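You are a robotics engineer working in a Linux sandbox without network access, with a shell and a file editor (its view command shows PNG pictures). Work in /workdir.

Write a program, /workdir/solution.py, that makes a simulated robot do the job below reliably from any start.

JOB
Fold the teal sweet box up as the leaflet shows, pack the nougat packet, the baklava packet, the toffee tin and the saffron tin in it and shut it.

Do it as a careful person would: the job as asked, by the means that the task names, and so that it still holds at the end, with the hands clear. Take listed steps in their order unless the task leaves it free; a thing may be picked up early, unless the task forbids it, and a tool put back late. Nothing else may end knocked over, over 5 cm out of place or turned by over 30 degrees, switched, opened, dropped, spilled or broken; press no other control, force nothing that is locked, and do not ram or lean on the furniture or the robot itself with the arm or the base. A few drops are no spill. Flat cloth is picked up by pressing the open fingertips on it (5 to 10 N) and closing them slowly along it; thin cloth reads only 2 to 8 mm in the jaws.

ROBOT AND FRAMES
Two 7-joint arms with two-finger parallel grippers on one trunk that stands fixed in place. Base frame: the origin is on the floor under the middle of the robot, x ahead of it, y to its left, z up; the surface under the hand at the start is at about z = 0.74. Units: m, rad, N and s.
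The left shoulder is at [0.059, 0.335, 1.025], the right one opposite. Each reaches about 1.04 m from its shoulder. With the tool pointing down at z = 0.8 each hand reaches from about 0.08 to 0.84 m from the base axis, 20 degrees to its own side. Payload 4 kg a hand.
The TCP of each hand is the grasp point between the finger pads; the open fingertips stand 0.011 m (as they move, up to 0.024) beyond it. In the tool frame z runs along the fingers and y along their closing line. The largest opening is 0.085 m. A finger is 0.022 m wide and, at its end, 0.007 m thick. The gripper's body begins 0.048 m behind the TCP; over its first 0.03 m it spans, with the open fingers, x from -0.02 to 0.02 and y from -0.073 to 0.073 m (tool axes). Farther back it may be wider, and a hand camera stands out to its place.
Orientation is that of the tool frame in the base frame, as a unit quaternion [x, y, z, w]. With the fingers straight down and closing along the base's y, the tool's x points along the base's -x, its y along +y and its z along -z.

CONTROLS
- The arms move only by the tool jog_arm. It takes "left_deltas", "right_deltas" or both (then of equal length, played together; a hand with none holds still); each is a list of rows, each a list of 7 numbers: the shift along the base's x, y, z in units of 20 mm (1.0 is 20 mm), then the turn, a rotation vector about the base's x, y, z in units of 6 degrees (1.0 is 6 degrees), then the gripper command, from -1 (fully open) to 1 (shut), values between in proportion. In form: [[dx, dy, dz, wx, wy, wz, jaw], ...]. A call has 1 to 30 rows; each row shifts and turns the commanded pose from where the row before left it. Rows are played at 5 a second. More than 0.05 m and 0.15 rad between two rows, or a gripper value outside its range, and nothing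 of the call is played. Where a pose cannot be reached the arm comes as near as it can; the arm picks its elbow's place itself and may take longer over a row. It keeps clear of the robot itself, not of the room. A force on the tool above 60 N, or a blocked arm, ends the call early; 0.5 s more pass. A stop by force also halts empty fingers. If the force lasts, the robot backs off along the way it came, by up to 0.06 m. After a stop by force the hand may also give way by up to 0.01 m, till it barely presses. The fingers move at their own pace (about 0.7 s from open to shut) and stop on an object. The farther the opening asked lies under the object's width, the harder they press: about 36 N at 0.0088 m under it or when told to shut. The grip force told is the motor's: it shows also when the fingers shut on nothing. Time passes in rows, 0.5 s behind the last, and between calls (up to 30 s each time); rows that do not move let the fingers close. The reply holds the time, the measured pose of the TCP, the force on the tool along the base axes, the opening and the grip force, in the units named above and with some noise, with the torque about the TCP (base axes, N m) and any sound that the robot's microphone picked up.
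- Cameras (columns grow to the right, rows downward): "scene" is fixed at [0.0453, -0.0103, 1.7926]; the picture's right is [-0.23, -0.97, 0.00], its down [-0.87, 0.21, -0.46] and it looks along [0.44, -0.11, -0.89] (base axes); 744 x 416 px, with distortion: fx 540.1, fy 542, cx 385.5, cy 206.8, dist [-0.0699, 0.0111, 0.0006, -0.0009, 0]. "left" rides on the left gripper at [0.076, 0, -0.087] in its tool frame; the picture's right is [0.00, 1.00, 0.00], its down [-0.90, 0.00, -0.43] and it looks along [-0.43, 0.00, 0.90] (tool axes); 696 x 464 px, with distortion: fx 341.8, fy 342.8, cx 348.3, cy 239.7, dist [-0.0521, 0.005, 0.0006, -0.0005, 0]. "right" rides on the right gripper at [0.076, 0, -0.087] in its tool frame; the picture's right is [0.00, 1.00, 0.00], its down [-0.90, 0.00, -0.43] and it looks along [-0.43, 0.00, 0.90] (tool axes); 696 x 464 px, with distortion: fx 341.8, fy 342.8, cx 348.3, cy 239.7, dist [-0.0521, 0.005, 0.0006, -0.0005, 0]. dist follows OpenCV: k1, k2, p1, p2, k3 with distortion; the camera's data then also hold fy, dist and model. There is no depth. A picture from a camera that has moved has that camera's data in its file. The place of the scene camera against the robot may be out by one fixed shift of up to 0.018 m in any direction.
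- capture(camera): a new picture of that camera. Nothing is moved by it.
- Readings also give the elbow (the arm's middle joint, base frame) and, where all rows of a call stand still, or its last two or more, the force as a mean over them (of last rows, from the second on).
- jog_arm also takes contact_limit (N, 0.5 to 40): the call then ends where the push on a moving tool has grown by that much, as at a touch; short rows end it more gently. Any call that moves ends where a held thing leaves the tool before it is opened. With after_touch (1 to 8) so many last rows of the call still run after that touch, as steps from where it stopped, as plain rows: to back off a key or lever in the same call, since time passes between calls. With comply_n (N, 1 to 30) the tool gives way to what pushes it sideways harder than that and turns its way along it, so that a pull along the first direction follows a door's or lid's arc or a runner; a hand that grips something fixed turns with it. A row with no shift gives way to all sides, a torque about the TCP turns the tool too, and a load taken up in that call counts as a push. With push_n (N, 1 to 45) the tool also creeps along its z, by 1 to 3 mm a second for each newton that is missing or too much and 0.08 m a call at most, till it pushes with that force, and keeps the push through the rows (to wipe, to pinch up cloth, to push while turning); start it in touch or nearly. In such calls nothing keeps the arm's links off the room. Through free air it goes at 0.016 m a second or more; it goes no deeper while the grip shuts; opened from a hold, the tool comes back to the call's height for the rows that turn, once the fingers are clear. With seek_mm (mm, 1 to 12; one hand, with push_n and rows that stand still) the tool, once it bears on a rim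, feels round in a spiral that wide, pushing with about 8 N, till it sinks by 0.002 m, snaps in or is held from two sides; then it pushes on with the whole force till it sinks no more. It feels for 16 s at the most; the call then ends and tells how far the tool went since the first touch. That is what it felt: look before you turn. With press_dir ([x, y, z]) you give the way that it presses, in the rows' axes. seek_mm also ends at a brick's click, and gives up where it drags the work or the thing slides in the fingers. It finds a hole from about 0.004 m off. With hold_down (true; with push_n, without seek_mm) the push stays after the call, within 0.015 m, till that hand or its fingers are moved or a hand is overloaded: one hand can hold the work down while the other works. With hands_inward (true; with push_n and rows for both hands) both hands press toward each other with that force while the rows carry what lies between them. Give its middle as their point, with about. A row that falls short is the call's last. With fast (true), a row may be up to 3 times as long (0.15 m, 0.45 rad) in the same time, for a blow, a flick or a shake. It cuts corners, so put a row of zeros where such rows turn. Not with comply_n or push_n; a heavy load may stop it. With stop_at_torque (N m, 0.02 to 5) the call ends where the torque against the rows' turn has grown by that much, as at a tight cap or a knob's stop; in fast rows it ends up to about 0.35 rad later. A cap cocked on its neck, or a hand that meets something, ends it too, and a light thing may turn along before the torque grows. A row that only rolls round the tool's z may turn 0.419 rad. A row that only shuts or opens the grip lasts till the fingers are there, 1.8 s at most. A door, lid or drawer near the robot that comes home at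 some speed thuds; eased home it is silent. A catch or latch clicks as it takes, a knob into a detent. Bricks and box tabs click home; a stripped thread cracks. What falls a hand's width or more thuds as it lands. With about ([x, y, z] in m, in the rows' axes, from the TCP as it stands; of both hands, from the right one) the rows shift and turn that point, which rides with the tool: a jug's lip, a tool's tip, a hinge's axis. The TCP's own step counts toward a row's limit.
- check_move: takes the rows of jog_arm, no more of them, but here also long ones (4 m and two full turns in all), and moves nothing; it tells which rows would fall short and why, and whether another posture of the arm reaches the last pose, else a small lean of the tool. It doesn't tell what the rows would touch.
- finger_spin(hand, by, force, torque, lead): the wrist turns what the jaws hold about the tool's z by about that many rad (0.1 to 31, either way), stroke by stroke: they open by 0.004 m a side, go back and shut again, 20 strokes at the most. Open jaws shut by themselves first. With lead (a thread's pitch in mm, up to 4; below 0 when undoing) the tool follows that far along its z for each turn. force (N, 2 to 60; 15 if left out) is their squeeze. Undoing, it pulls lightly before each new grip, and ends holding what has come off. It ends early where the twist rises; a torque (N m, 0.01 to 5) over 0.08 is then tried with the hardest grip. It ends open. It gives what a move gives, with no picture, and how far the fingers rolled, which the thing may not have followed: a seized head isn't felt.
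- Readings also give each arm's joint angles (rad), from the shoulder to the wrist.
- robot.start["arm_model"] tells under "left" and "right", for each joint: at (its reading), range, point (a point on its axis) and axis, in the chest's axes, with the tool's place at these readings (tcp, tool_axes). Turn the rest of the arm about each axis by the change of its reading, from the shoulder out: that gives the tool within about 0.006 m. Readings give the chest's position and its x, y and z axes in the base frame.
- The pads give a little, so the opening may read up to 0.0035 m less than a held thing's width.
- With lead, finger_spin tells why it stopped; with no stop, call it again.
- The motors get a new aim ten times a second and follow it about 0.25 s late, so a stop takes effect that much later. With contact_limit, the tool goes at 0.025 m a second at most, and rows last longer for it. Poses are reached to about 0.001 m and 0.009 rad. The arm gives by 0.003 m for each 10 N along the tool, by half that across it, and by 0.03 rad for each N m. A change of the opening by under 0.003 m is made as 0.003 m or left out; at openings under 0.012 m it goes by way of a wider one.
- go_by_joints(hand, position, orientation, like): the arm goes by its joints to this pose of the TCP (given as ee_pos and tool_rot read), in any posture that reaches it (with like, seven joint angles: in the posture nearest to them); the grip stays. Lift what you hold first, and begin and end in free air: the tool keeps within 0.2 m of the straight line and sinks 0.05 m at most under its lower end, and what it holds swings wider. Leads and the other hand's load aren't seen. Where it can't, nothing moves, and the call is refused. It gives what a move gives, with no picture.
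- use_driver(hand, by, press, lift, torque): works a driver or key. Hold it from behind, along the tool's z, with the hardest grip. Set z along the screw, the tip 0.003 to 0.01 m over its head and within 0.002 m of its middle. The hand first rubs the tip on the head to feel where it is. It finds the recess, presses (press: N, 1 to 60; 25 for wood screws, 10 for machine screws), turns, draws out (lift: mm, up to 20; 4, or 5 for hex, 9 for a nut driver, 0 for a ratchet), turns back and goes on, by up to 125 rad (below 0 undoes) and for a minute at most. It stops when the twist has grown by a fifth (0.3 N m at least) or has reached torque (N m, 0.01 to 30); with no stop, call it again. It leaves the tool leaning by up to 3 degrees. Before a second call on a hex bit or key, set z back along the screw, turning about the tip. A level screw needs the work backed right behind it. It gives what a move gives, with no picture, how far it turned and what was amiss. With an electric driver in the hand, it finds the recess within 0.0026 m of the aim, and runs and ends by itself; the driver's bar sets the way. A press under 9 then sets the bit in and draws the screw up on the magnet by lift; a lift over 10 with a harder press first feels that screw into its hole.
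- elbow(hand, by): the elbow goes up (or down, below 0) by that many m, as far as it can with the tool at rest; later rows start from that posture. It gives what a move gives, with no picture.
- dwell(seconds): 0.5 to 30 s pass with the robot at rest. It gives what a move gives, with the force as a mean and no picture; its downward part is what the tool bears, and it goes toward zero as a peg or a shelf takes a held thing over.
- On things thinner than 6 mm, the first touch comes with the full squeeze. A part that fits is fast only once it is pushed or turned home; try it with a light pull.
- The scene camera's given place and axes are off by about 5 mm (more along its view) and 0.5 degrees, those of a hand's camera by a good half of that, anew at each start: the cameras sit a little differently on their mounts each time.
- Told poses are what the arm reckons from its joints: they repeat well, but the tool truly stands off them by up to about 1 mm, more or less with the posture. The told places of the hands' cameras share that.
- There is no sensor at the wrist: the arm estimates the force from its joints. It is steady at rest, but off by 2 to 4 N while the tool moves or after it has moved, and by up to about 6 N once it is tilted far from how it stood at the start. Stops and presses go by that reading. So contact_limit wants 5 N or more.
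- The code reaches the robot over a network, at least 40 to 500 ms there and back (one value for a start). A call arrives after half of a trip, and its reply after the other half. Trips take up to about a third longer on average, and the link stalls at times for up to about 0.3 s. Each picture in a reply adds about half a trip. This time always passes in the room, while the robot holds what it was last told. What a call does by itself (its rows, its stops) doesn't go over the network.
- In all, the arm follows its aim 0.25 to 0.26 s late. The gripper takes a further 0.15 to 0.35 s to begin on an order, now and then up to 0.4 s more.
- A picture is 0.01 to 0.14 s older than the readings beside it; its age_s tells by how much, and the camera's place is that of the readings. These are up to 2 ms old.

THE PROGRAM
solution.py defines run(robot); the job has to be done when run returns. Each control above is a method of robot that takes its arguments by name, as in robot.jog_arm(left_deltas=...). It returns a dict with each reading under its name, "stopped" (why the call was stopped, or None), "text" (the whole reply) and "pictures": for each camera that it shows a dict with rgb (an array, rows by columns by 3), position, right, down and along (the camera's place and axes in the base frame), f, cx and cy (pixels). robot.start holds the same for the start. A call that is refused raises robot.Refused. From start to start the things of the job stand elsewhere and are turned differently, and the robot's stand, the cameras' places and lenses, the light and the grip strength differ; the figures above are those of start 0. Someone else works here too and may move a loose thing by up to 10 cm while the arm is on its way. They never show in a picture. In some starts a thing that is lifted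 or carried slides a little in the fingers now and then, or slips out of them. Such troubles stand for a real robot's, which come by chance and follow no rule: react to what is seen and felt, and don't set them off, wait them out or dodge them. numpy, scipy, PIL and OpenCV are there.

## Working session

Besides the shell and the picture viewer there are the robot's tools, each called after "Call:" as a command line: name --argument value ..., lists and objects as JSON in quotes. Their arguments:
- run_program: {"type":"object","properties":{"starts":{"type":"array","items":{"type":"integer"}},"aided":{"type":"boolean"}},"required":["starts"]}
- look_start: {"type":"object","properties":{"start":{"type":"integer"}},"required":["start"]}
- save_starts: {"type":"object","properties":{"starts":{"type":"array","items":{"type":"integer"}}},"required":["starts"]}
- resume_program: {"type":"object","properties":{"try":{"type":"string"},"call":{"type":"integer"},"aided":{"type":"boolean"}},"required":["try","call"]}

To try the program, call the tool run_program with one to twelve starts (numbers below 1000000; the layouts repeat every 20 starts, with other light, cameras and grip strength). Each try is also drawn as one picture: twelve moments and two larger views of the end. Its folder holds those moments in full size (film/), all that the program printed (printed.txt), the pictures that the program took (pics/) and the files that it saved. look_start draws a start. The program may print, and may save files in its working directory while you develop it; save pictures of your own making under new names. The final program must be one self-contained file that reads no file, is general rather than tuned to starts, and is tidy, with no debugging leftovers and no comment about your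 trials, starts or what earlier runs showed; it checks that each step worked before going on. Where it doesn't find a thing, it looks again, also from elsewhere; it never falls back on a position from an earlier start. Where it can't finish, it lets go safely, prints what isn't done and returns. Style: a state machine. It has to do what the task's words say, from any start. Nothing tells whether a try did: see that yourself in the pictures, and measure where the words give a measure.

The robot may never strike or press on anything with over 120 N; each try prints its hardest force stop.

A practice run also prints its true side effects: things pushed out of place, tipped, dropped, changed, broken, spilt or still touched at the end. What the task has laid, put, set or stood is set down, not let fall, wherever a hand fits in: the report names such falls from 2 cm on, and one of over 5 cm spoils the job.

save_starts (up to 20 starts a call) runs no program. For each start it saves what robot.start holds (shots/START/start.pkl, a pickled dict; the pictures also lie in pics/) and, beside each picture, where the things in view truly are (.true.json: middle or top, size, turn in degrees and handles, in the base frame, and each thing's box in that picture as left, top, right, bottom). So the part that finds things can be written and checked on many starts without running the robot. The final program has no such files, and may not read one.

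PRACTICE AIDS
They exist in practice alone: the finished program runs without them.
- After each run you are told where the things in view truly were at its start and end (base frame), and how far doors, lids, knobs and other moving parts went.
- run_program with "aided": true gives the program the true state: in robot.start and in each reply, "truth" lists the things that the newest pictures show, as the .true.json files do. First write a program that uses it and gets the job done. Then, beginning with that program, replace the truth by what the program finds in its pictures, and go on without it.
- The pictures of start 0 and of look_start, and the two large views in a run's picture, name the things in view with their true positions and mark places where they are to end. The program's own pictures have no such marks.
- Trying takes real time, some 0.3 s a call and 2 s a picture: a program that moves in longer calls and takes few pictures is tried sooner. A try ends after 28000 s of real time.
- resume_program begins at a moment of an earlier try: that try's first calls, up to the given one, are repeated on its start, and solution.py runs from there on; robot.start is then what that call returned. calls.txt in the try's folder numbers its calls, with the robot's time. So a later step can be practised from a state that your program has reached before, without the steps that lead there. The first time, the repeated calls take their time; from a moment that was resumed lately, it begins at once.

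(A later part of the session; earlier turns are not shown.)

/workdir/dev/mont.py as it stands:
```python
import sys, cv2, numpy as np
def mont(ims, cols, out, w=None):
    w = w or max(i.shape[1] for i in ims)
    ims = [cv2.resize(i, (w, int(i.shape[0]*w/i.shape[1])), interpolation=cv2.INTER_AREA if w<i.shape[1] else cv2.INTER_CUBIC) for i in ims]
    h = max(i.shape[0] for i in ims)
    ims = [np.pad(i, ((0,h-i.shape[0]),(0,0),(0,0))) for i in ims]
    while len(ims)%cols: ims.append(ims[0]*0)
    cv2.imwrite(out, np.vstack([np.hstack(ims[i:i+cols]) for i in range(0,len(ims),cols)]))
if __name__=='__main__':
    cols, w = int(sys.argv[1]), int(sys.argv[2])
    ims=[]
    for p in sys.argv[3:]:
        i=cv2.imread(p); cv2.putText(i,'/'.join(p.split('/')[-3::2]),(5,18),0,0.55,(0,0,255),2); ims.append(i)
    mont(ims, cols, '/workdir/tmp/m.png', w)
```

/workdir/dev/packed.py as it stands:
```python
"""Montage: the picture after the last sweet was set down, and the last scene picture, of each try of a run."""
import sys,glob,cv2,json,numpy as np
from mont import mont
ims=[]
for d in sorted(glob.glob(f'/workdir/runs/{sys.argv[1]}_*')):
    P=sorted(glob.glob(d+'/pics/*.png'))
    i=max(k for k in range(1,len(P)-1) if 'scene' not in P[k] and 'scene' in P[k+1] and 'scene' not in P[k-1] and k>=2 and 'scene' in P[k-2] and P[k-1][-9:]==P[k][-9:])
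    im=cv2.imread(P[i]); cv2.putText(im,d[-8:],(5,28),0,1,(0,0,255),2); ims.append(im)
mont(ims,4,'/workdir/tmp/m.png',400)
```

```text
truly, at the end (base frame, m): teal sweet box middle [0.461, 0.032, 0.745], turned -180.0 degrees; teal sweet box inside top [0.461, 0.03, 0.747], turned -180.0 degrees; teal sweet box wall top middle [0.46, 0.12, 0.793], turned to 92.0 degrees (shut 90.0, open 0.0); teal sweet box front wall middle [0.46, 0.124, 0.77], turned to 89.4 degrees (shut 90.0, open 0.0); teal sweet box inner wall middle [0.46, 0.117, 0.77], turned to 87.1 degrees (shut 90.0, open 0.0); teal sweet box lid flap middle [0.46, 0.112, 0.77], turned to 85.9 degrees (shut 90.0, open 0.0); teal sweet box back wall middle [0.461, -0.061, 0.77], turned to 87.4 degrees (shut 90.0, open 0.0); teal sweet box left back ear middle [0.531, -0.056, 0.77], turned to 89.4 degrees (shut 90.0, open 0.0); teal sweet box lid middle [0.461, 0.025, 0.792], turned to 93.7 degrees (shut 90.0, open 0.0); grey work mat middle [0.461, -0.027, 0.742], turned -90.0 degrees; teal sweet box left side middle [0.557, 0.032, 0.77], turned to 89.4 degrees (shut 90.0, open 0.0); teal sweet box left lid wing middle [0.553, 0.028, 0.773], turned to 87.8 degrees (shut 90.0, open 0.0); teal sweet box right lid wing middle [0.368, 0.027, 0.773], turned to 87.8 degrees (shut 90.0, open 0.0); teal sweet box right side middle [0.364, 0.031, 0.77], turned to 89.4 degrees (shut 90.0, open 0.0); box leaflet middle [0.777, -0.055, 0.873], turned -89.0 degrees
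truly, parts that move: teal sweet box lid turns from 90 (shut) to 0 (open) degrees: 0 at the start, -1.1 to 93.7 on the way, 93.7 at the end; teal sweet box left lid wing turns from 90 (shut) to 0 (open) degrees: 0 at the start, 0 to 87.8 on the way, 87.8 at the end; teal sweet box lid flap turns from 90 (shut) to 0 (open) degrees: 0 at the start, 0 to 97.9 on the way, 85.9 at the end; teal sweet box back wall turns from 90 (shut) to 0 (open) degrees: -0 at the start, -0.6 to 90.5 on the way, 87.4 at the end; teal sweet box left back ear turns from 90 (shut) to 0 (open) degrees: 0 at the start, 0 to 172 on the way, 89.4 at the end; teal sweet box right lid wing turns from 90 (shut) to 0 (open) degrees: 0 at the start, 0 to 90.1 on the way, 87.8 at the end; teal sweet box right back ear turns from 90 (shut) to 0 (open) degrees: 0 at the start, 0 to 172 on the way, 89.4 at the end; teal sweet box front wall turns from 90 (shut) to 0 (open) degrees: -0 at the start, -0 to 91.6 on the way, 89.4 at the end
The box is folded, packed and shut.

start 164: the program ran to its end; ended at 466 s after 299 calls; force stops 0; side effects: none; picture: runs/064_start164/film.png
truly, at the start (base frame, m): teal sweet box middle [0.447, 0.043, 0.745], turned 180.0 degrees; nougat packet middle [0.382, 0.39, 0.753], turned -159.0 degrees; teal sweet box inside top [0.447, 0.041, 0.747], turned 180.0 degrees; baklava packet middle [0.491, -0.435, 0.752], turned 58.0 degrees; toffee tin middle [0.503, 0.393, 0.752], turned -148.0 degrees; saffron tin middle [0.401, -0.362, 0.753], turned 63.0 degrees; teal sweet box wall top middle [0.448, 0.186, 0.745], turned to -0.0 degrees (shut 90.0, open 0.0); teal sweet box left front ear middle [0.569, 0.16, 0.745], turned to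 -0.0 degrees (shut 90.0, open 0.0); teal sweet box inner wall middle [0.448, 0.213, 0.745], turned to 0.0 degrees (shut 90.0, open 0.0); teal sweet box front wall middle [0.448, 0.159, 0.745], turned to -0.0 degrees (shut 90.0, open 0.0); teal sweet box left side middle [0.568, 0.042, 0.745], turned to 0.0 degrees (shut 90.0, open 0.0); teal sweet box right front ear middle [0.327, 0.161, 0.745], turned to -0.0 degrees (shut 90.0, open 0.0); teal sweet box lid middle [0.446, -0.183, 0.745], turned to 0.0 degrees (shut 90.0, open 0.0); teal sweet box back wall middle [0.447, -0.073, 0.745], turned to -0.0 degrees (shut 90.0, open 0.0); grey work mat middle [0.447, -0.017, 0.742], turned -90.0 degrees; teal sweet box right lid wing middle [0.335, -0.186, 0.745], turned to 0.0 degrees (shut 90.0, open 0.0)
truly, at the end (base frame, m): teal sweet box middle [0.447, 0.042, 0.745], turned 179.0 degrees; teal sweet box inside top [0.447, 0.041, 0.747], turned 179.0 degrees; teal sweet box wall top middle [0.449, 0.131, 0.793], turned to 92.2 degrees (shut 90.0, open 0.0); teal sweet box front wall middle [0.449, 0.134, 0.77], turned to 89.4 degrees (shut 90.0, open 0.0); teal sweet box inner wall middle [0.449, 0.127, 0.77], turned to 87.0 degrees (shut 90.0, open 0.0); teal sweet box lid flap middle [0.449, 0.123, 0.771], turned to 86.0 degrees (shut 90.0, open 0.0); teal sweet box back wall middle [0.446, -0.05, 0.77], turned to 87.4 degrees (shut 90.0, open 0.0); teal sweet box left back ear middle [0.516, -0.047, 0.77], turned to 89.4 degrees (shut 90.0, open 0.0); teal sweet box lid middle [0.447, 0.035, 0.792], turned to 93.6 degrees (shut 90.0, open 0.0); teal sweet box left side middle [0.544, 0.041, 0.77], turned to 89.4 degrees (shut 90.0, open 0.0); teal sweet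 box left lid wing middle [0.54, 0.037, 0.773], turned to 87.8 degrees (shut 90.0, open 0.0); grey work mat middle [0.447, -0.017, 0.742], turned -90.0 degrees; teal sweet box right lid wing middle [0.355, 0.04, 0.773], turned to 87.8 degrees (shut 90.0, open 0.0); teal sweet box right side middle [0.351, 0.044, 0.77], turned to 89.4 degrees (shut 90.0, open 0.0); box leaflet middle [0.743, -0.041, 0.873], turned -93.0 degrees
truly, parts that move: teal sweet box wall top turns from 90 (shut) to 0 (open) degrees: -0 at the start, -0 to 117.4 on the way, 92.2 at the end; teal sweet box left front ear turns from 90 (shut) to 0 (open) degrees: -0 at the start, -0 to 169.5 on the way, 89.6 at the end; teal sweet box inner wall turns from 90 (shut) to 0 (open) degrees: 0 at the start, -1 to 109.4 on the way, 87 at the end; teal sweet box front wall turns from 90 (shut) to 0 (open) degrees: -0 at the start, -0 to 90.6 on the way, 89.4 at the end; teal sweet box left side turns from 90 (shut) to 0 (open) degrees: 0 at the start, 0 to 90.1 on the way, 89.4 at the end; teal sweet box right front ear turns from 90 (shut) to 0 (open) degrees: -0 at the start, -0 to 171 on the way, 89.6 at the end; teal sweet box lid turns from 90 (shut) to 0 (open) degrees: 0 at the start, -1.1 to 93.6 on the way, 93.6 at the end; teal sweet box back wall turns from 90 (shut) to 0 (open) degrees: -0 at the start, -0.2 to 90.5 on the way, 87.4 at the end
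The box is folded, packed and shut.

start 167: the program ran to its end; ended at 502 s after 333 calls; force stops 0; side effects: none; picture: runs/064_start167/film.png
truly, at the start (base frame, m): teal sweet box middle [0.656, 0.044, 0.745], turned 179.0 degrees; nougat packet middle [0.564, 0.391, 0.753], turned -37.0 degrees; teal sweet box inside top [0.656, 0.042, 0.747], turned 179.0 degrees; baklava packet middle [0.486, -0.383, 0.754], turned 114.0 degrees; toffee tin middle [0.724, 0.281, 0.753], turned -132.0 degrees; saffron tin middle [0.571, -0.39, 0.753], turned -74.0 degrees; teal sweet box right front ear middle [0.537, 0.163, 0.745], turned to -0.0 degrees (shut 90.0, open 0.0); teal sweet box right lid wing middle [0.543, -0.184, 0.745], turned to 0.0 degrees (shut 90.0, open 0.0); teal sweet box right side middle [0.536, 0.045, 0.745], turned to 0.0 degrees (shut 90.0, open 0.0); teal sweet box wall top middle [0.658, 0.187, 0.745], turned to -0.0 degrees (shut 90.0, open 0.0); teal sweet box inner wall middle [0.658, 0.214, 0.745], turned to 0.0 degrees (shut 90.0, open 0.0); teal sweet box front wall middle [0.658, 0.16, 0.745], turned to -0.0 degrees (shut 90.0, open 0.0); teal sweet box right back ear middle [0.535, -0.07, 0.745], turned to 0.0 degrees (shut 90.0, open 0.0); teal sweet box lid middle [0.654, -0.182, 0.745], turned to 0.0 degrees (shut 90.0, open 0.0); teal sweet box lid flap middle [0.653, -0.288, 0.745], turned to 0.0 degrees (shut 90.0, open 0.0); teal sweet box back wall middle [0.655, -0.072, 0.745], turned to -0.0 degrees (shut 90.0, open 0.0)
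truly, at the end (base frame, m): teal sweet box middle [0.658, 0.045, 0.745], turned 179.0 degrees; teal sweet box wall top middle [0.66, 0.133, 0.793], turned to 91.4 degrees (shut 90.0, open 0.0); teal sweet box front wall middle [0.66, 0.137, 0.77], turned to 89.4 degrees (shut 90.0, open 0.0); teal sweet box inner wall middle [0.66, 0.13, 0.77], turned to 87.8 degrees (shut 90.0, open 0.0); teal sweet box lid flap middle [0.66, 0.125, 0.771], turned to 86.1 degrees (shut 90.0, open 0.0); teal sweet box back wall middle [0.656, -0.048, 0.77], turned to 87.4 degrees (shut 90.0, open 0.0); teal sweet box left back ear middle [0.726, -0.045, 0.77], turned to 89.4 degrees (shut 90.0, open 0.0); teal sweet box lid middle [0.658, 0.038, 0.792], turned to 93.6 degrees (shut 90.0, open 0.0); teal sweet box left side middle [0.755, 0.043, 0.77], turned to 89.4 degrees (shut 90.0, open 0.0); grey work mat middle [0.656, -0.016, 0.742], turned -91.0 degrees; teal sweet box left lid wing middle [0.751, 0.039, 0.773], turned to 87.7 degrees (shut 90.0, open 0.0); teal sweet box right lid wing middle [0.565, 0.043, 0.773], turned to 87.7 degrees (shut 90.0, open 0.0); teal sweet box right side middle [0.561, 0.047, 0.77], turned to 89.4 degrees (shut 90.0, open 0.0); box leaflet middle [0.963, -0.033, 0.873], turned -91.0 degrees
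truly, parts that move: teal sweet box right front ear turns from 90 (shut) to 0 (open) degrees: -0 at the start, -0 to 170.6 on the way, 89.6 at the end; teal sweet box right lid wing turns from 90 (shut) to 0 (open) degrees: 0 at the start, 0 to 89.9 on the way, 87.7 at the end; teal sweet box right side turns from 90 (shut) to 0 (open) degrees: 0 at the start, 0 to 90.3 on the way, 89.4 at the end; teal sweet box wall top turns from 90 (shut) to 0 (open) degrees: -0 at the start, -0 to 98.8 on the way, 91.4 at the end; teal sweet box inner wall turns from 90 (shut) to 0 (open) degrees: 0 at the start, 0 to 109.5 on the way, 87.8 at the end; teal sweet box front wall turns from 90 (shut) to 0 (open) degrees: -0 at the start, -0 to 90.6 on the way, 89.4 at the end; teal sweet box right back ear turns from 90 (shut) to 0 (open) degrees: 0 at the start, 0 to 172 on the way, 89.3 at the end; teal sweet box lid turns from 90 (shut) to 0 (open) degrees: 0 at the start, -1 to 93.6 on the way, 93.6 at the end
Setback in packing the sweets: stopped in row 7 (left hand): the held thing left the tool; the commanded pose is now the measured one
Setback in packing the sweets: stopped in row 6 (left hand): the held thing left the tool; the commanded pose is now the measured one
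The box is folded, packed and shut.

start 168: the program ran to its end; ended at 497 s after 301 calls; force stops 0; side effects: none; picture: runs/064_start168/film.png
truly, at the start (base frame, m): teal sweet box middle [0.565, -0.034, 0.745], turned -180.0 degrees; nougat packet middle [0.457, 0.372, 0.75], turned -128.0 degrees; teal sweet box inside top [0.565, -0.035, 0.747], turned -180.0 degrees; baklava packet middle [0.681, -0.492, 0.753], turned -10.0 degrees; toffee tin middle [0.676, 0.264, 0.753], turned -12.0 degrees; saffron tin middle [0.577, -0.496, 0.752], turned 167.0 degrees; teal sweet box right front ear middle [0.444, 0.083, 0.745], turned to -0.0 degrees (shut 90.0, open 0.0); teal sweet box right lid wing middle [0.455, -0.263, 0.745], turned to 0.0 degrees (shut 90.0, open 0.0); teal sweet box lid middle [0.566, -0.26, 0.745], turned to 0.0 degrees (shut 90.0, open 0.0); teal sweet box wall top middle [0.564, 0.11, 0.745], turned to -0.0 degrees (shut 90.0, open 0.0); teal sweet box inner wall middle [0.564, 0.136, 0.745], turned to 0.0 degrees (shut 90.0, open 0.0); teal sweet box front wall middle [0.564, 0.082, 0.745], turned to -0.0 degrees (shut 90.0, open 0.0); teal sweet box lid flap middle [0.566, -0.366, 0.745], turned to 0.0 degrees (shut 90.0, open 0.0); teal sweet box right back ear middle [0.445, -0.149, 0.745], turned to 0.0 degrees (shut 90.0, open 0.0); teal sweet box right side middle [0.444, -0.034, 0.745], turned to 0.0 degrees (shut 90.0, open 0.0); teal sweet box back wall middle [0.565, -0.149, 0.745], turned to -0.0 degrees (shut 90.0, open 0.0)
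truly, at the end (base frame, m): teal sweet box middle [0.57, -0.034, 0.745], turned -179.0 degrees; teal sweet box wall top middle [0.569, 0.054, 0.793], turned to 91.8 degrees (shut 90.0, open 0.0); teal sweet box front wall middle [0.569, 0.058, 0.77], turned to 89.4 degrees (shut 90.0, open 0.0); teal sweet box inner wall middle [0.569, 0.051, 0.77], turned to 87.3 degrees (shut 90.0, open 0.0); teal sweet box lid flap middle [0.569, 0.046, 0.77], turned to 85.9 degrees (shut 90.0, open 0.0); teal sweet box back wall middle [0.571, -0.127, 0.77], turned to 87.4 degrees (shut 90.0, open 0.0); teal sweet box left back ear middle [0.64, -0.122, 0.77], turned to 89.4 degrees (shut 90.0, open 0.0); teal sweet box lid middle [0.57, -0.041, 0.792], turned to 93.8 degrees (shut 90.0, open 0.0); teal sweet box left side middle [0.666, -0.033, 0.77], turned to 89.4 degrees (shut 90.0, open 0.0); teal sweet box left lid wing middle [0.662, -0.038, 0.773], turned to 87.8 degrees (shut 90.0, open 0.0); grey work mat middle [0.565, -0.094, 0.742], turned -90.0 degrees; teal sweet box right lid wing middle [0.477, -0.039, 0.773], turned to 87.8 degrees (shut 90.0, open 0.0); teal sweet box right side middle [0.473, -0.035, 0.77], turned to 89.4 degrees (shut 90.0, open 0.0); box leaflet middle [0.863, -0.064, 0.873], turned -93.0 degrees
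truly, parts that move: teal sweet box right front ear turns from 90 (shut) to 0 (open) degrees: -0 at the start, -0 to 170.3 on the way, 89.6 at the end; teal sweet box right lid wing turns from 90 (shut) to 0 (open) degrees: 0 at the start, 0 to 90.3 on the way, 87.8 at the end; teal sweet box lid turns from 90 (shut) to 0 (open) degrees: 0 at the start, -5.9 to 93.8 on the way, 93.8 at the end; teal sweet box wall top turns from 90 (shut) to 0 (open) degrees: -0 at the start, -0 to 93.4 on the way, 91.8 at the end; teal sweet box inner wall turns from 90 (shut) to 0 (open) degrees: 0 at the start, 0 to 122.2 on the way, 87.3 at the end; teal sweet box front wall turns from 90 (shut) to 0 (open) degrees: -0 at the start, -0 to 91.3 on the way, 89.4 at the end; teal sweet box lid flap turns from 90 (shut) to 0 (open) degrees: 0 at the start, 0 to 102.5 on the way, 85.9 at the end; teal sweet box right back ear turns from 90 (shut) to 0 (open) degrees: 0 at the start, 0 to 172 on the way, 89.4 at the end
The box is folded, packed and shut.

start 171: the program ran to its end; ended at 473 s after 296 calls; force stops 0; side effects: none; picture: runs/064_start171/film.png
truly, at the start (base frame, m): teal sweet box middle [0.561, 0.018, 0.745], turned 179.0 degrees; nougat packet middle [0.39, 0.239, 0.754], turned 97.0 degrees; teal sweet box inside top [0.561, 0.017, 0.747], turned 179.0 degrees; baklava packet middle [0.397, -0.344, 0.754], turned -140.0 degrees; toffee tin middle [0.631, 0.359, 0.752], turned 131.0 degrees; saffron tin middle [0.579, -0.454, 0.752], turned 153.0 degrees; teal sweet box right front ear middle [0.442, 0.137, 0.745], turned to -0.0 degrees (shut 90.0, open 0.0); teal sweet box right lid wing middle [0.447, -0.21, 0.745],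 turned to 0.0 degrees (shut 90.0, open 0.0); teal sweet box lid middle [0.558, -0.208, 0.745], turned to 0.0 degrees (shut 90.0, open 0.0); teal sweet box front wall middle [0.562, 0.134, 0.745], turned to -0.0 degrees (shut 90.0, open 0.0); teal sweet box wall top middle [0.563, 0.161, 0.745], turned to -0.0 degrees (shut 90.0, open 0.0); teal sweet box right side middle [0.44, 0.02, 0.745], turned to 0.0 degrees (shut 90.0, open 0.0); teal sweet box inner wall middle [0.563, 0.188, 0.745], turned to 0.0 degrees (shut 90.0, open 0.0); teal sweet box lid flap middle [0.556, -0.314, 0.745], turned to 0.0 degrees (shut 90.0, open 0.0); teal sweet box right back ear middle [0.439, -0.095, 0.745], turned to 0.0 degrees (shut 90.0, open 0.0); teal sweet box back wall middle [0.559, -0.098, 0.745], turned to -0.0 degrees (shut 90.0, open 0.0)
truly, at the end (base frame, m): teal sweet box middle [0.561, 0.02, 0.745], turned 179.0 degrees; teal sweet box inside top [0.561, 0.019, 0.747], turned 179.0 degrees; teal sweet box wall top middle [0.563, 0.109, 0.793], turned to 91.1 degrees (shut 90.0, open 0.0); teal sweet box front wall middle [0.563, 0.112, 0.77], turned to 89.4 degrees (shut 90.0, open 0.0); teal sweet box inner wall middle [0.563, 0.105, 0.77], turned to 88.1 degrees (shut 90.0, open 0.0); teal sweet box lid flap middle [0.563, 0.1, 0.771], turned to 86.1 degrees (shut 90.0, open 0.0); teal sweet box back wall middle [0.56, -0.072, 0.77], turned to 87.4 degrees (shut 90.0, open 0.0); teal sweet box left back ear middle [0.63, -0.069, 0.77], turned to 89.4 degrees (shut 90.0, open 0.0); teal sweet box lid middle [0.561, 0.013, 0.792], turned to 93.6 degrees (shut 90.0, open 0.0); grey work mat middle [0.56, -0.042, 0.742], turned -91.0 degrees; teal sweet box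 left side middle [0.658, 0.019, 0.77], turned to 89.4 degrees (shut 90.0, open 0.0); teal sweet box left lid wing middle [0.654, 0.014, 0.773], turned to 87.7 degrees (shut 90.0, open 0.0); teal sweet box right lid wing middle [0.469, 0.018, 0.773], turned to 87.7 degrees (shut 90.0, open 0.0); teal sweet box right side middle [0.465, 0.022, 0.77], turned to 89.4 degrees (shut 90.0, open 0.0); box leaflet middle [0.87, -0.026, 0.873], turned -91.0 degrees
truly, parts that move: teal sweet box right front ear turns from 90 (shut) to 0 (open) degrees: -0 at the start, -0 to 171.6 on the way, 89.6 at the end; teal sweet box right lid wing turns from 90 (shut) to 0 (open) degrees: 0 at the start, 0 to 90.1 on the way, 87.7 at the end; teal sweet box lid turns from 90 (shut) to 0 (open) degrees: 0 at the start, -1 to 93.6 on the way, 93.6 at the end; teal sweet box front wall turns from 90 (shut) to 0 (open) degrees: -0 at the start, -0 to 90.7 on the way, 89.4 at the end; teal sweet box wall top turns from 90 (shut) to 0 (open) degrees: -0 at the start, -0 to 92.8 on the way, 91.1 at the end; teal sweet box right side turns from 90 (shut) to 0 (open) degrees: 0 at the start, 0 to 89.6 on the way, 89.4 at the end; teal sweet box inner wall turns from 90 (shut) to 0 (open) degrees: 0 at the start, 0 to 109.9 on the way, 88.1 at the end; teal sweet box lid flap turns from 90 (shut) to 0 (open) degrees: 0 at the start, 0 to 100.4 on the way, 86.1 at the end
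The box is folded, packed and shut.

start 185: the program ran to its end; ended at 457 s after 299 calls; force stops 0; side effects: none; picture: runs/064_start185/film.png
truly, at the start (base frame, m): teal sweet box middle [0.649, 0.129, 0.745], turned 177.0 degrees; nougat packet middle [0.604, 0.546, 0.75], turned 36.0 degrees; teal sweet box inside top [0.649, 0.128, 0.747], turned 177.0 degrees; baklava packet middle [0.611, -0.377, 0.75], turned 9.0 degrees; toffee tin middle [0.731, 0.431, 0.753], turned 42.0 degrees; saffron tin middle [0.658, -0.282, 0.753], turned -64.0 degrees; teal sweet box right lid wing middle [0.528, -0.095, 0.745], turned to 0.0 degrees (shut 90.0, open 0.0); teal sweet box lid flap middle [0.634, -0.203, 0.745], turned to 0.0 degrees (shut 90.0, open 0.0); teal sweet box lid middle [0.639, -0.097, 0.745], turned to 0.0 degrees (shut 90.0, open 0.0); teal sweet box right back ear middle [0.523, 0.02, 0.745], turned to 0.0 degrees (shut 90.0, open 0.0); teal sweet box right front ear middle [0.533, 0.252, 0.745], turned to -0.0 degrees (shut 90.0, open 0.0); teal sweet box back wall middle [0.644, 0.014, 0.745], turned to -0.0 degrees (shut 90.0, open 0.0); teal sweet box left lid wing middle [0.749, -0.105, 0.745], turned to 0.0 degrees (shut 90.0, open 0.0); teal sweet box right side middle [0.528, 0.135, 0.745], turned to 0.0 degrees (shut 90.0, open 0.0); grey work mat middle [0.646, 0.07, 0.742], turned -93.0 degrees; teal sweet box inner wall middle [0.656, 0.299, 0.745], turned to 0.0 degrees (shut 90.0, open 0.0)
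truly, at the end (base frame, m): teal sweet box middle [0.65, 0.129, 0.745], turned 176.0 degrees; teal sweet box inside top [0.65, 0.127, 0.747], turned 176.0 degrees; teal sweet box wall top middle [0.655, 0.217, 0.793], turned to 91.1 degrees (shut 90.0, open 0.0); teal sweet box front wall middle [0.656, 0.221, 0.77], turned to 89.4 degrees (shut 90.0, open 0.0); teal sweet box inner wall middle [0.655, 0.214, 0.77], turned to 88.0 degrees (shut 90.0, open 0.0); teal sweet box lid flap middle [0.655, 0.209, 0.771], turned to 86.2 degrees (shut 90.0, open 0.0); teal sweet box back wall middle [0.644, 0.037, 0.77], turned to 87.4 degrees (shut 90.0, open 0.0); teal sweet box left back ear middle [0.714, 0.036, 0.77], turned to 89.4 degrees (shut 90.0, open 0.0); teal sweet box lid middle [0.649, 0.122, 0.792], turned to 93.5 degrees (shut 90.0, open 0.0); teal sweet box left side middle [0.746, 0.123, 0.77], turned to 89.3 degrees (shut 90.0, open 0.0); teal sweet box left lid wing middle [0.742, 0.119, 0.773], turned to 87.7 degrees (shut 90.0, open 0.0); grey work mat middle [0.646, 0.07, 0.742], turned -93.0 degrees; teal sweet box right lid wing middle [0.557, 0.131, 0.773], turned to 87.7 degrees (shut 90.0, open 0.0); teal sweet box right side middle [0.553, 0.135, 0.77], turned to 89.3 degrees (shut 90.0, open 0.0); box leaflet middle [0.956, 0.076, 0.873], turned -90.0 degrees
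truly, parts that move: teal sweet box right lid wing turns from 90 (shut) to 0 (open) degrees: 0 at the start, 0 to 89.7 on the way, 87.7 at the end; teal sweet box lid flap turns from 90 (shut) to 0 (open) degrees: 0 at the start, 0 to 99.4 on the way, 86.2 at the end; teal sweet box lid turns from 90 (shut) to 0 (open) degrees: 0 at the start, -1.1 to 93.5 on the way, 93.5 at the end; teal sweet box right back ear turns from 90 (shut) to 0 (open) degrees: 0 at the start, 0 to 172 on the way, 89.4 at the end; teal sweet box right front ear turns from 90 (shut) to 0 (open) degrees: -0 at the start, -0 to 171.3 on the way, 89.6 at the end; teal sweet box back wall turns from 90 (shut) to 0 (open) degrees: -0 at the start, -0 to 90.5 on the way, 87.4 at the end; teal sweet box left lid wing turns from 90 (shut) to 0 (open) degrees: 0 at the start, 0 to 87.7 on the way, 87.7 at the end; teal sweet box right side turns from 90 (shut) to 0 (open) degrees: 0 at the start, 0 to 90.3 on the way, 89.3 at the end
The box is folded, packed and shut.

start 189: the program ran to its end; ended at 438 s after 299 calls; force stops 0; side effects: none; picture: runs/064_start189/film.png
truly, at the start (base frame, m): teal sweet box middle [0.493, 0.194, 0.745], turned -177.0 degrees; nougat packet middle [0.433, 0.478, 0.754], turned -38.0 degrees; teal sweet box inside top [0.493, 0.192, 0.747], turned -177.0 degrees; baklava packet middle [0.391, -0.246, 0.754], turned -143.0 degrees; toffee tin middle [0.608, 0.481, 0.753], turned 85.0 degrees; saffron tin middle [0.585, -0.336, 0.749], turned -106.0 degrees; teal sweet box lid middle [0.504, -0.032, 0.745], turned to 0.0 degrees (shut 90.0, open 0.0); teal sweet box right lid wing middle [0.394, -0.041, 0.745], turned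 to 0.0 degrees (shut 90.0, open 0.0); teal sweet box lid flap middle [0.509, -0.138, 0.745], turned to 0.0 degrees (shut 90.0, open 0.0); teal sweet box back wall middle [0.499, 0.078, 0.745], turned to -0.0 degrees (shut 90.0, open 0.0); teal sweet box right back ear middle [0.379, 0.073, 0.745], turned to 0.0 degrees (shut 90.0, open 0.0); teal sweet box left lid wing middle [0.615, -0.03, 0.745], turned to 0.0 degrees (shut 90.0, open 0.0); teal sweet box inner wall middle [0.485, 0.364, 0.745], turned to 0.0 degrees (shut 90.0, open 0.0); teal sweet box wall top middle [0.486, 0.337, 0.745], turned to -0.0 degrees (shut 90.0, open 0.0); teal sweet box front wall middle [0.488, 0.309, 0.745], turned to -0.0 degrees (shut 90.0, open 0.0); grey work mat middle [0.496, 0.134, 0.742], turned -87.0 degrees
truly, at the end (base frame, m): teal sweet box middle [0.499, 0.194, 0.745], turned -178.0 degrees; teal sweet box inside top [0.499, 0.192, 0.747], turned -178.0 degrees; teal sweet box wall top middle [0.496, 0.282, 0.793], turned to 91.4 degrees (shut 90.0, open 0.0); teal sweet box front wall middle [0.496, 0.285, 0.77], turned to 89.4 degrees (shut 90.0, open 0.0); teal sweet box inner wall middle [0.496, 0.278, 0.77], turned to 87.8 degrees (shut 90.0, open 0.0); teal sweet box lid flap middle [0.496, 0.274, 0.77], turned to 85.7 degrees (shut 90.0, open 0.0); teal sweet box back wall middle [0.501, 0.101, 0.77], turned to 87.4 degrees (shut 90.0, open 0.0); teal sweet box left back ear middle [0.571, 0.107, 0.77], turned to 89.4 degrees (shut 90.0, open 0.0); teal sweet box lid middle [0.499, 0.186, 0.791], turned to 94.0 degrees (shut 90.0, open 0.0); teal sweet box left side middle [0.595, 0.196, 0.77], turned to 89.4 degrees (shut 90.0, open 0.0); teal sweet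 box left lid wing middle [0.591, 0.192, 0.773], turned to 87.8 degrees (shut 90.0, open 0.0); grey work mat middle [0.496, 0.134, 0.742], turned -87.0 degrees; teal sweet box right lid wing middle [0.406, 0.187, 0.773], turned to 87.8 degrees (shut 90.0, open 0.0); teal sweet box right side middle [0.402, 0.191, 0.77], turned to 89.4 degrees (shut 90.0, open 0.0); box leaflet middle [0.823, 0.123, 0.873], turned -93.0 degrees
truly, parts that move: teal sweet box lid turns from 90 (shut) to 0 (open) degrees: 0 at the start, -4.3 to 94 on the way, 94 at the end; teal sweet box right lid wing turns from 90 (shut) to 0 (open) degrees: 0 at the start, 0 to 90.5 on the way, 87.8 at the end; teal sweet box lid flap turns from 90 (shut) to 0 (open) degrees: 0 at the start, 0 to 101 on the way, 85.7 at the end; teal sweet box back wall turns from 90 (shut) to 0 (open) degrees: -0 at the start, -0.2 to 90.5 on the way, 87.4 at the end; teal sweet box right back ear turns from 90 (shut) to 0 (open) degrees: 0 at the start, 0 to 172 on the way, 89.4 at the end; teal sweet box left lid wing turns from 90 (shut) to 0 (open) degrees: 0 at the start, 0 to 87.8 on the way, 87.8 at the end; teal sweet box inner wall turns from 90 (shut) to 0 (open) degrees: 0 at the start, 0 to 124.6 on the way, 87.8 at the end; teal sweet box wall top turns from 90 (shut) to 0 (open) degrees: -0 at the start, -0 to 92.8 on the way, 91.4 at the end
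The box is folded, packed and shut.
```

```bash
cd /workdir/dev; cmp /workdir/solution.py /workdir/runs/064_start189/solution.py && echo "same file as run"; python3 -m py_compile /workdir/solution.py && echo compiles; grep -n "^import\|^from" /workdir/solution.py; grep -nE "truth|Spy|pickle|[^e]open\(|imwrite" /workdir/solution.py; grep -h -i "hardest\|force" /workdir/runs/064_*/printed.txt | sort | uniq -c; python3 packed.py 064; python3 - <<'E'
import glob,cv2
from mont import mont
ims=[]
for d in sorted(glob.glob('/workdir/runs/064_*')):
    im=cv2.imread(sorted(glob.glob(d+'/pics/*scene.png'))[-1]); cv2.putText(im,d[-8:],(5,28),0,1,(0,0,255),2); ims.append(im)
mont(ims,4,'/workdir/tmp/end.png',400)
E
```

```text
same file as run
compiles
8:import re
10:import cv2
11:import numpy as np
12:from scipy.spatial.transform import Rotation
```

View /workdir/tmp/m.png

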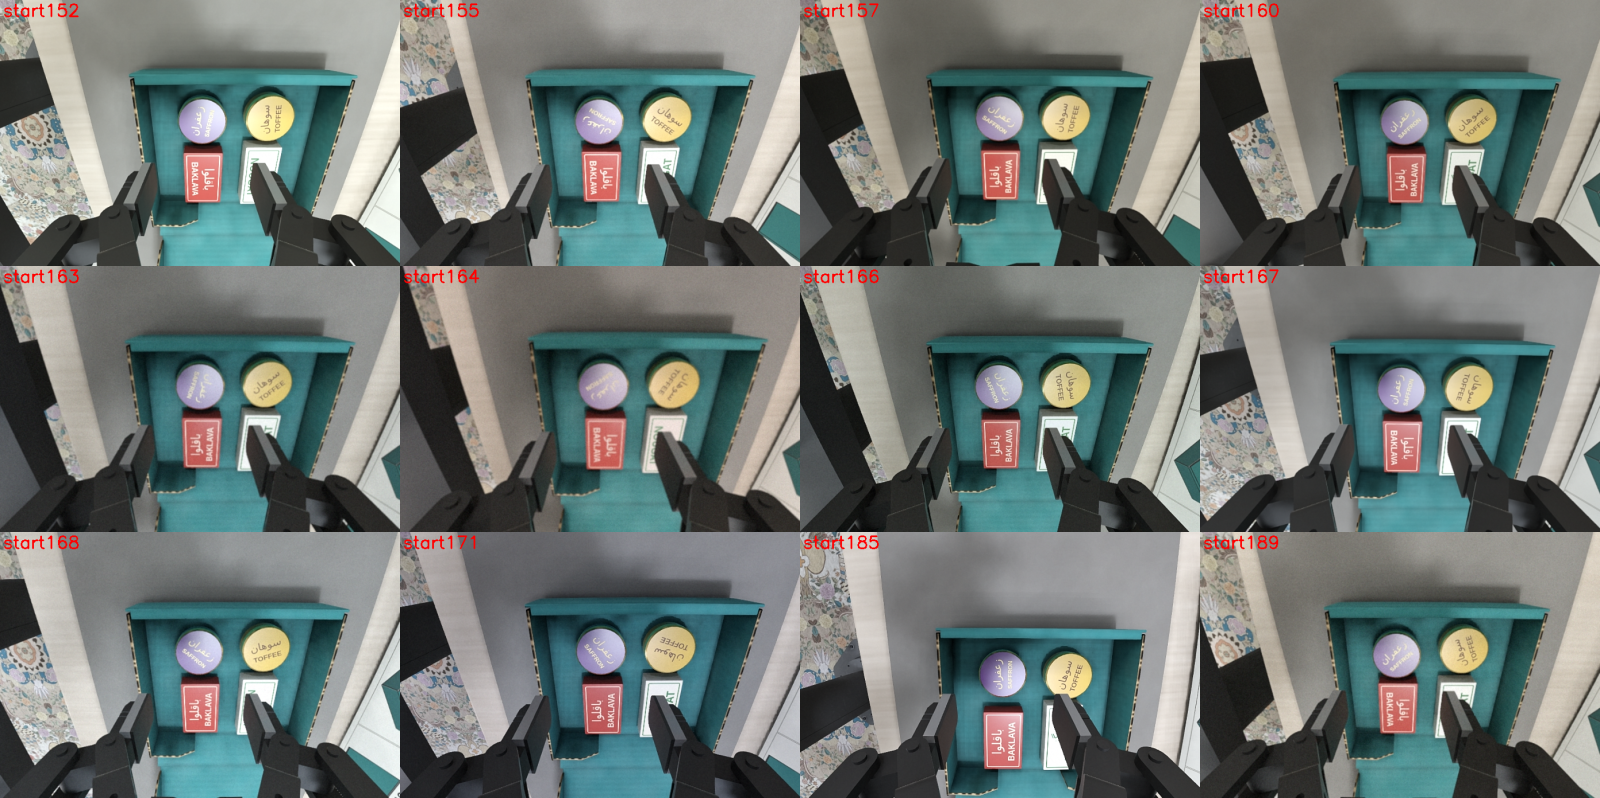

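View /workdir/tmp/end.png

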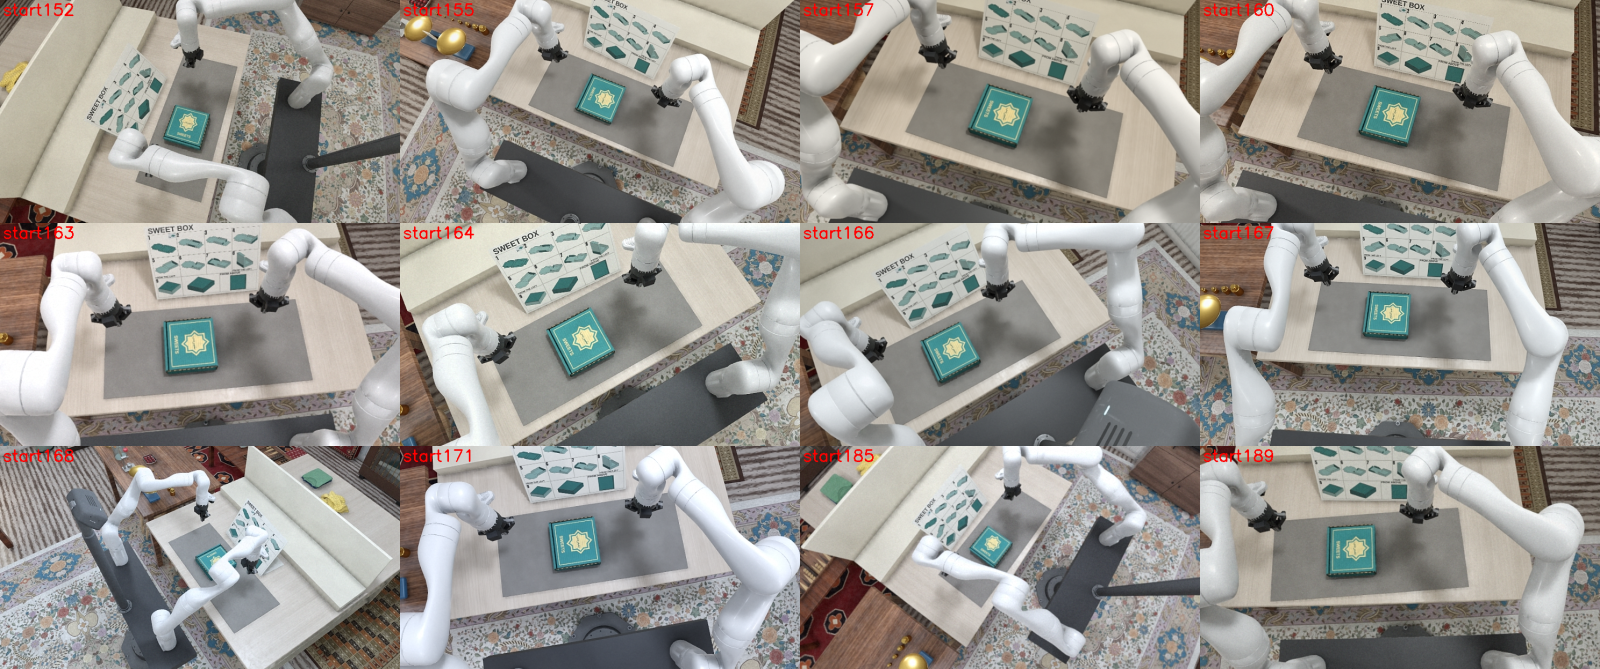

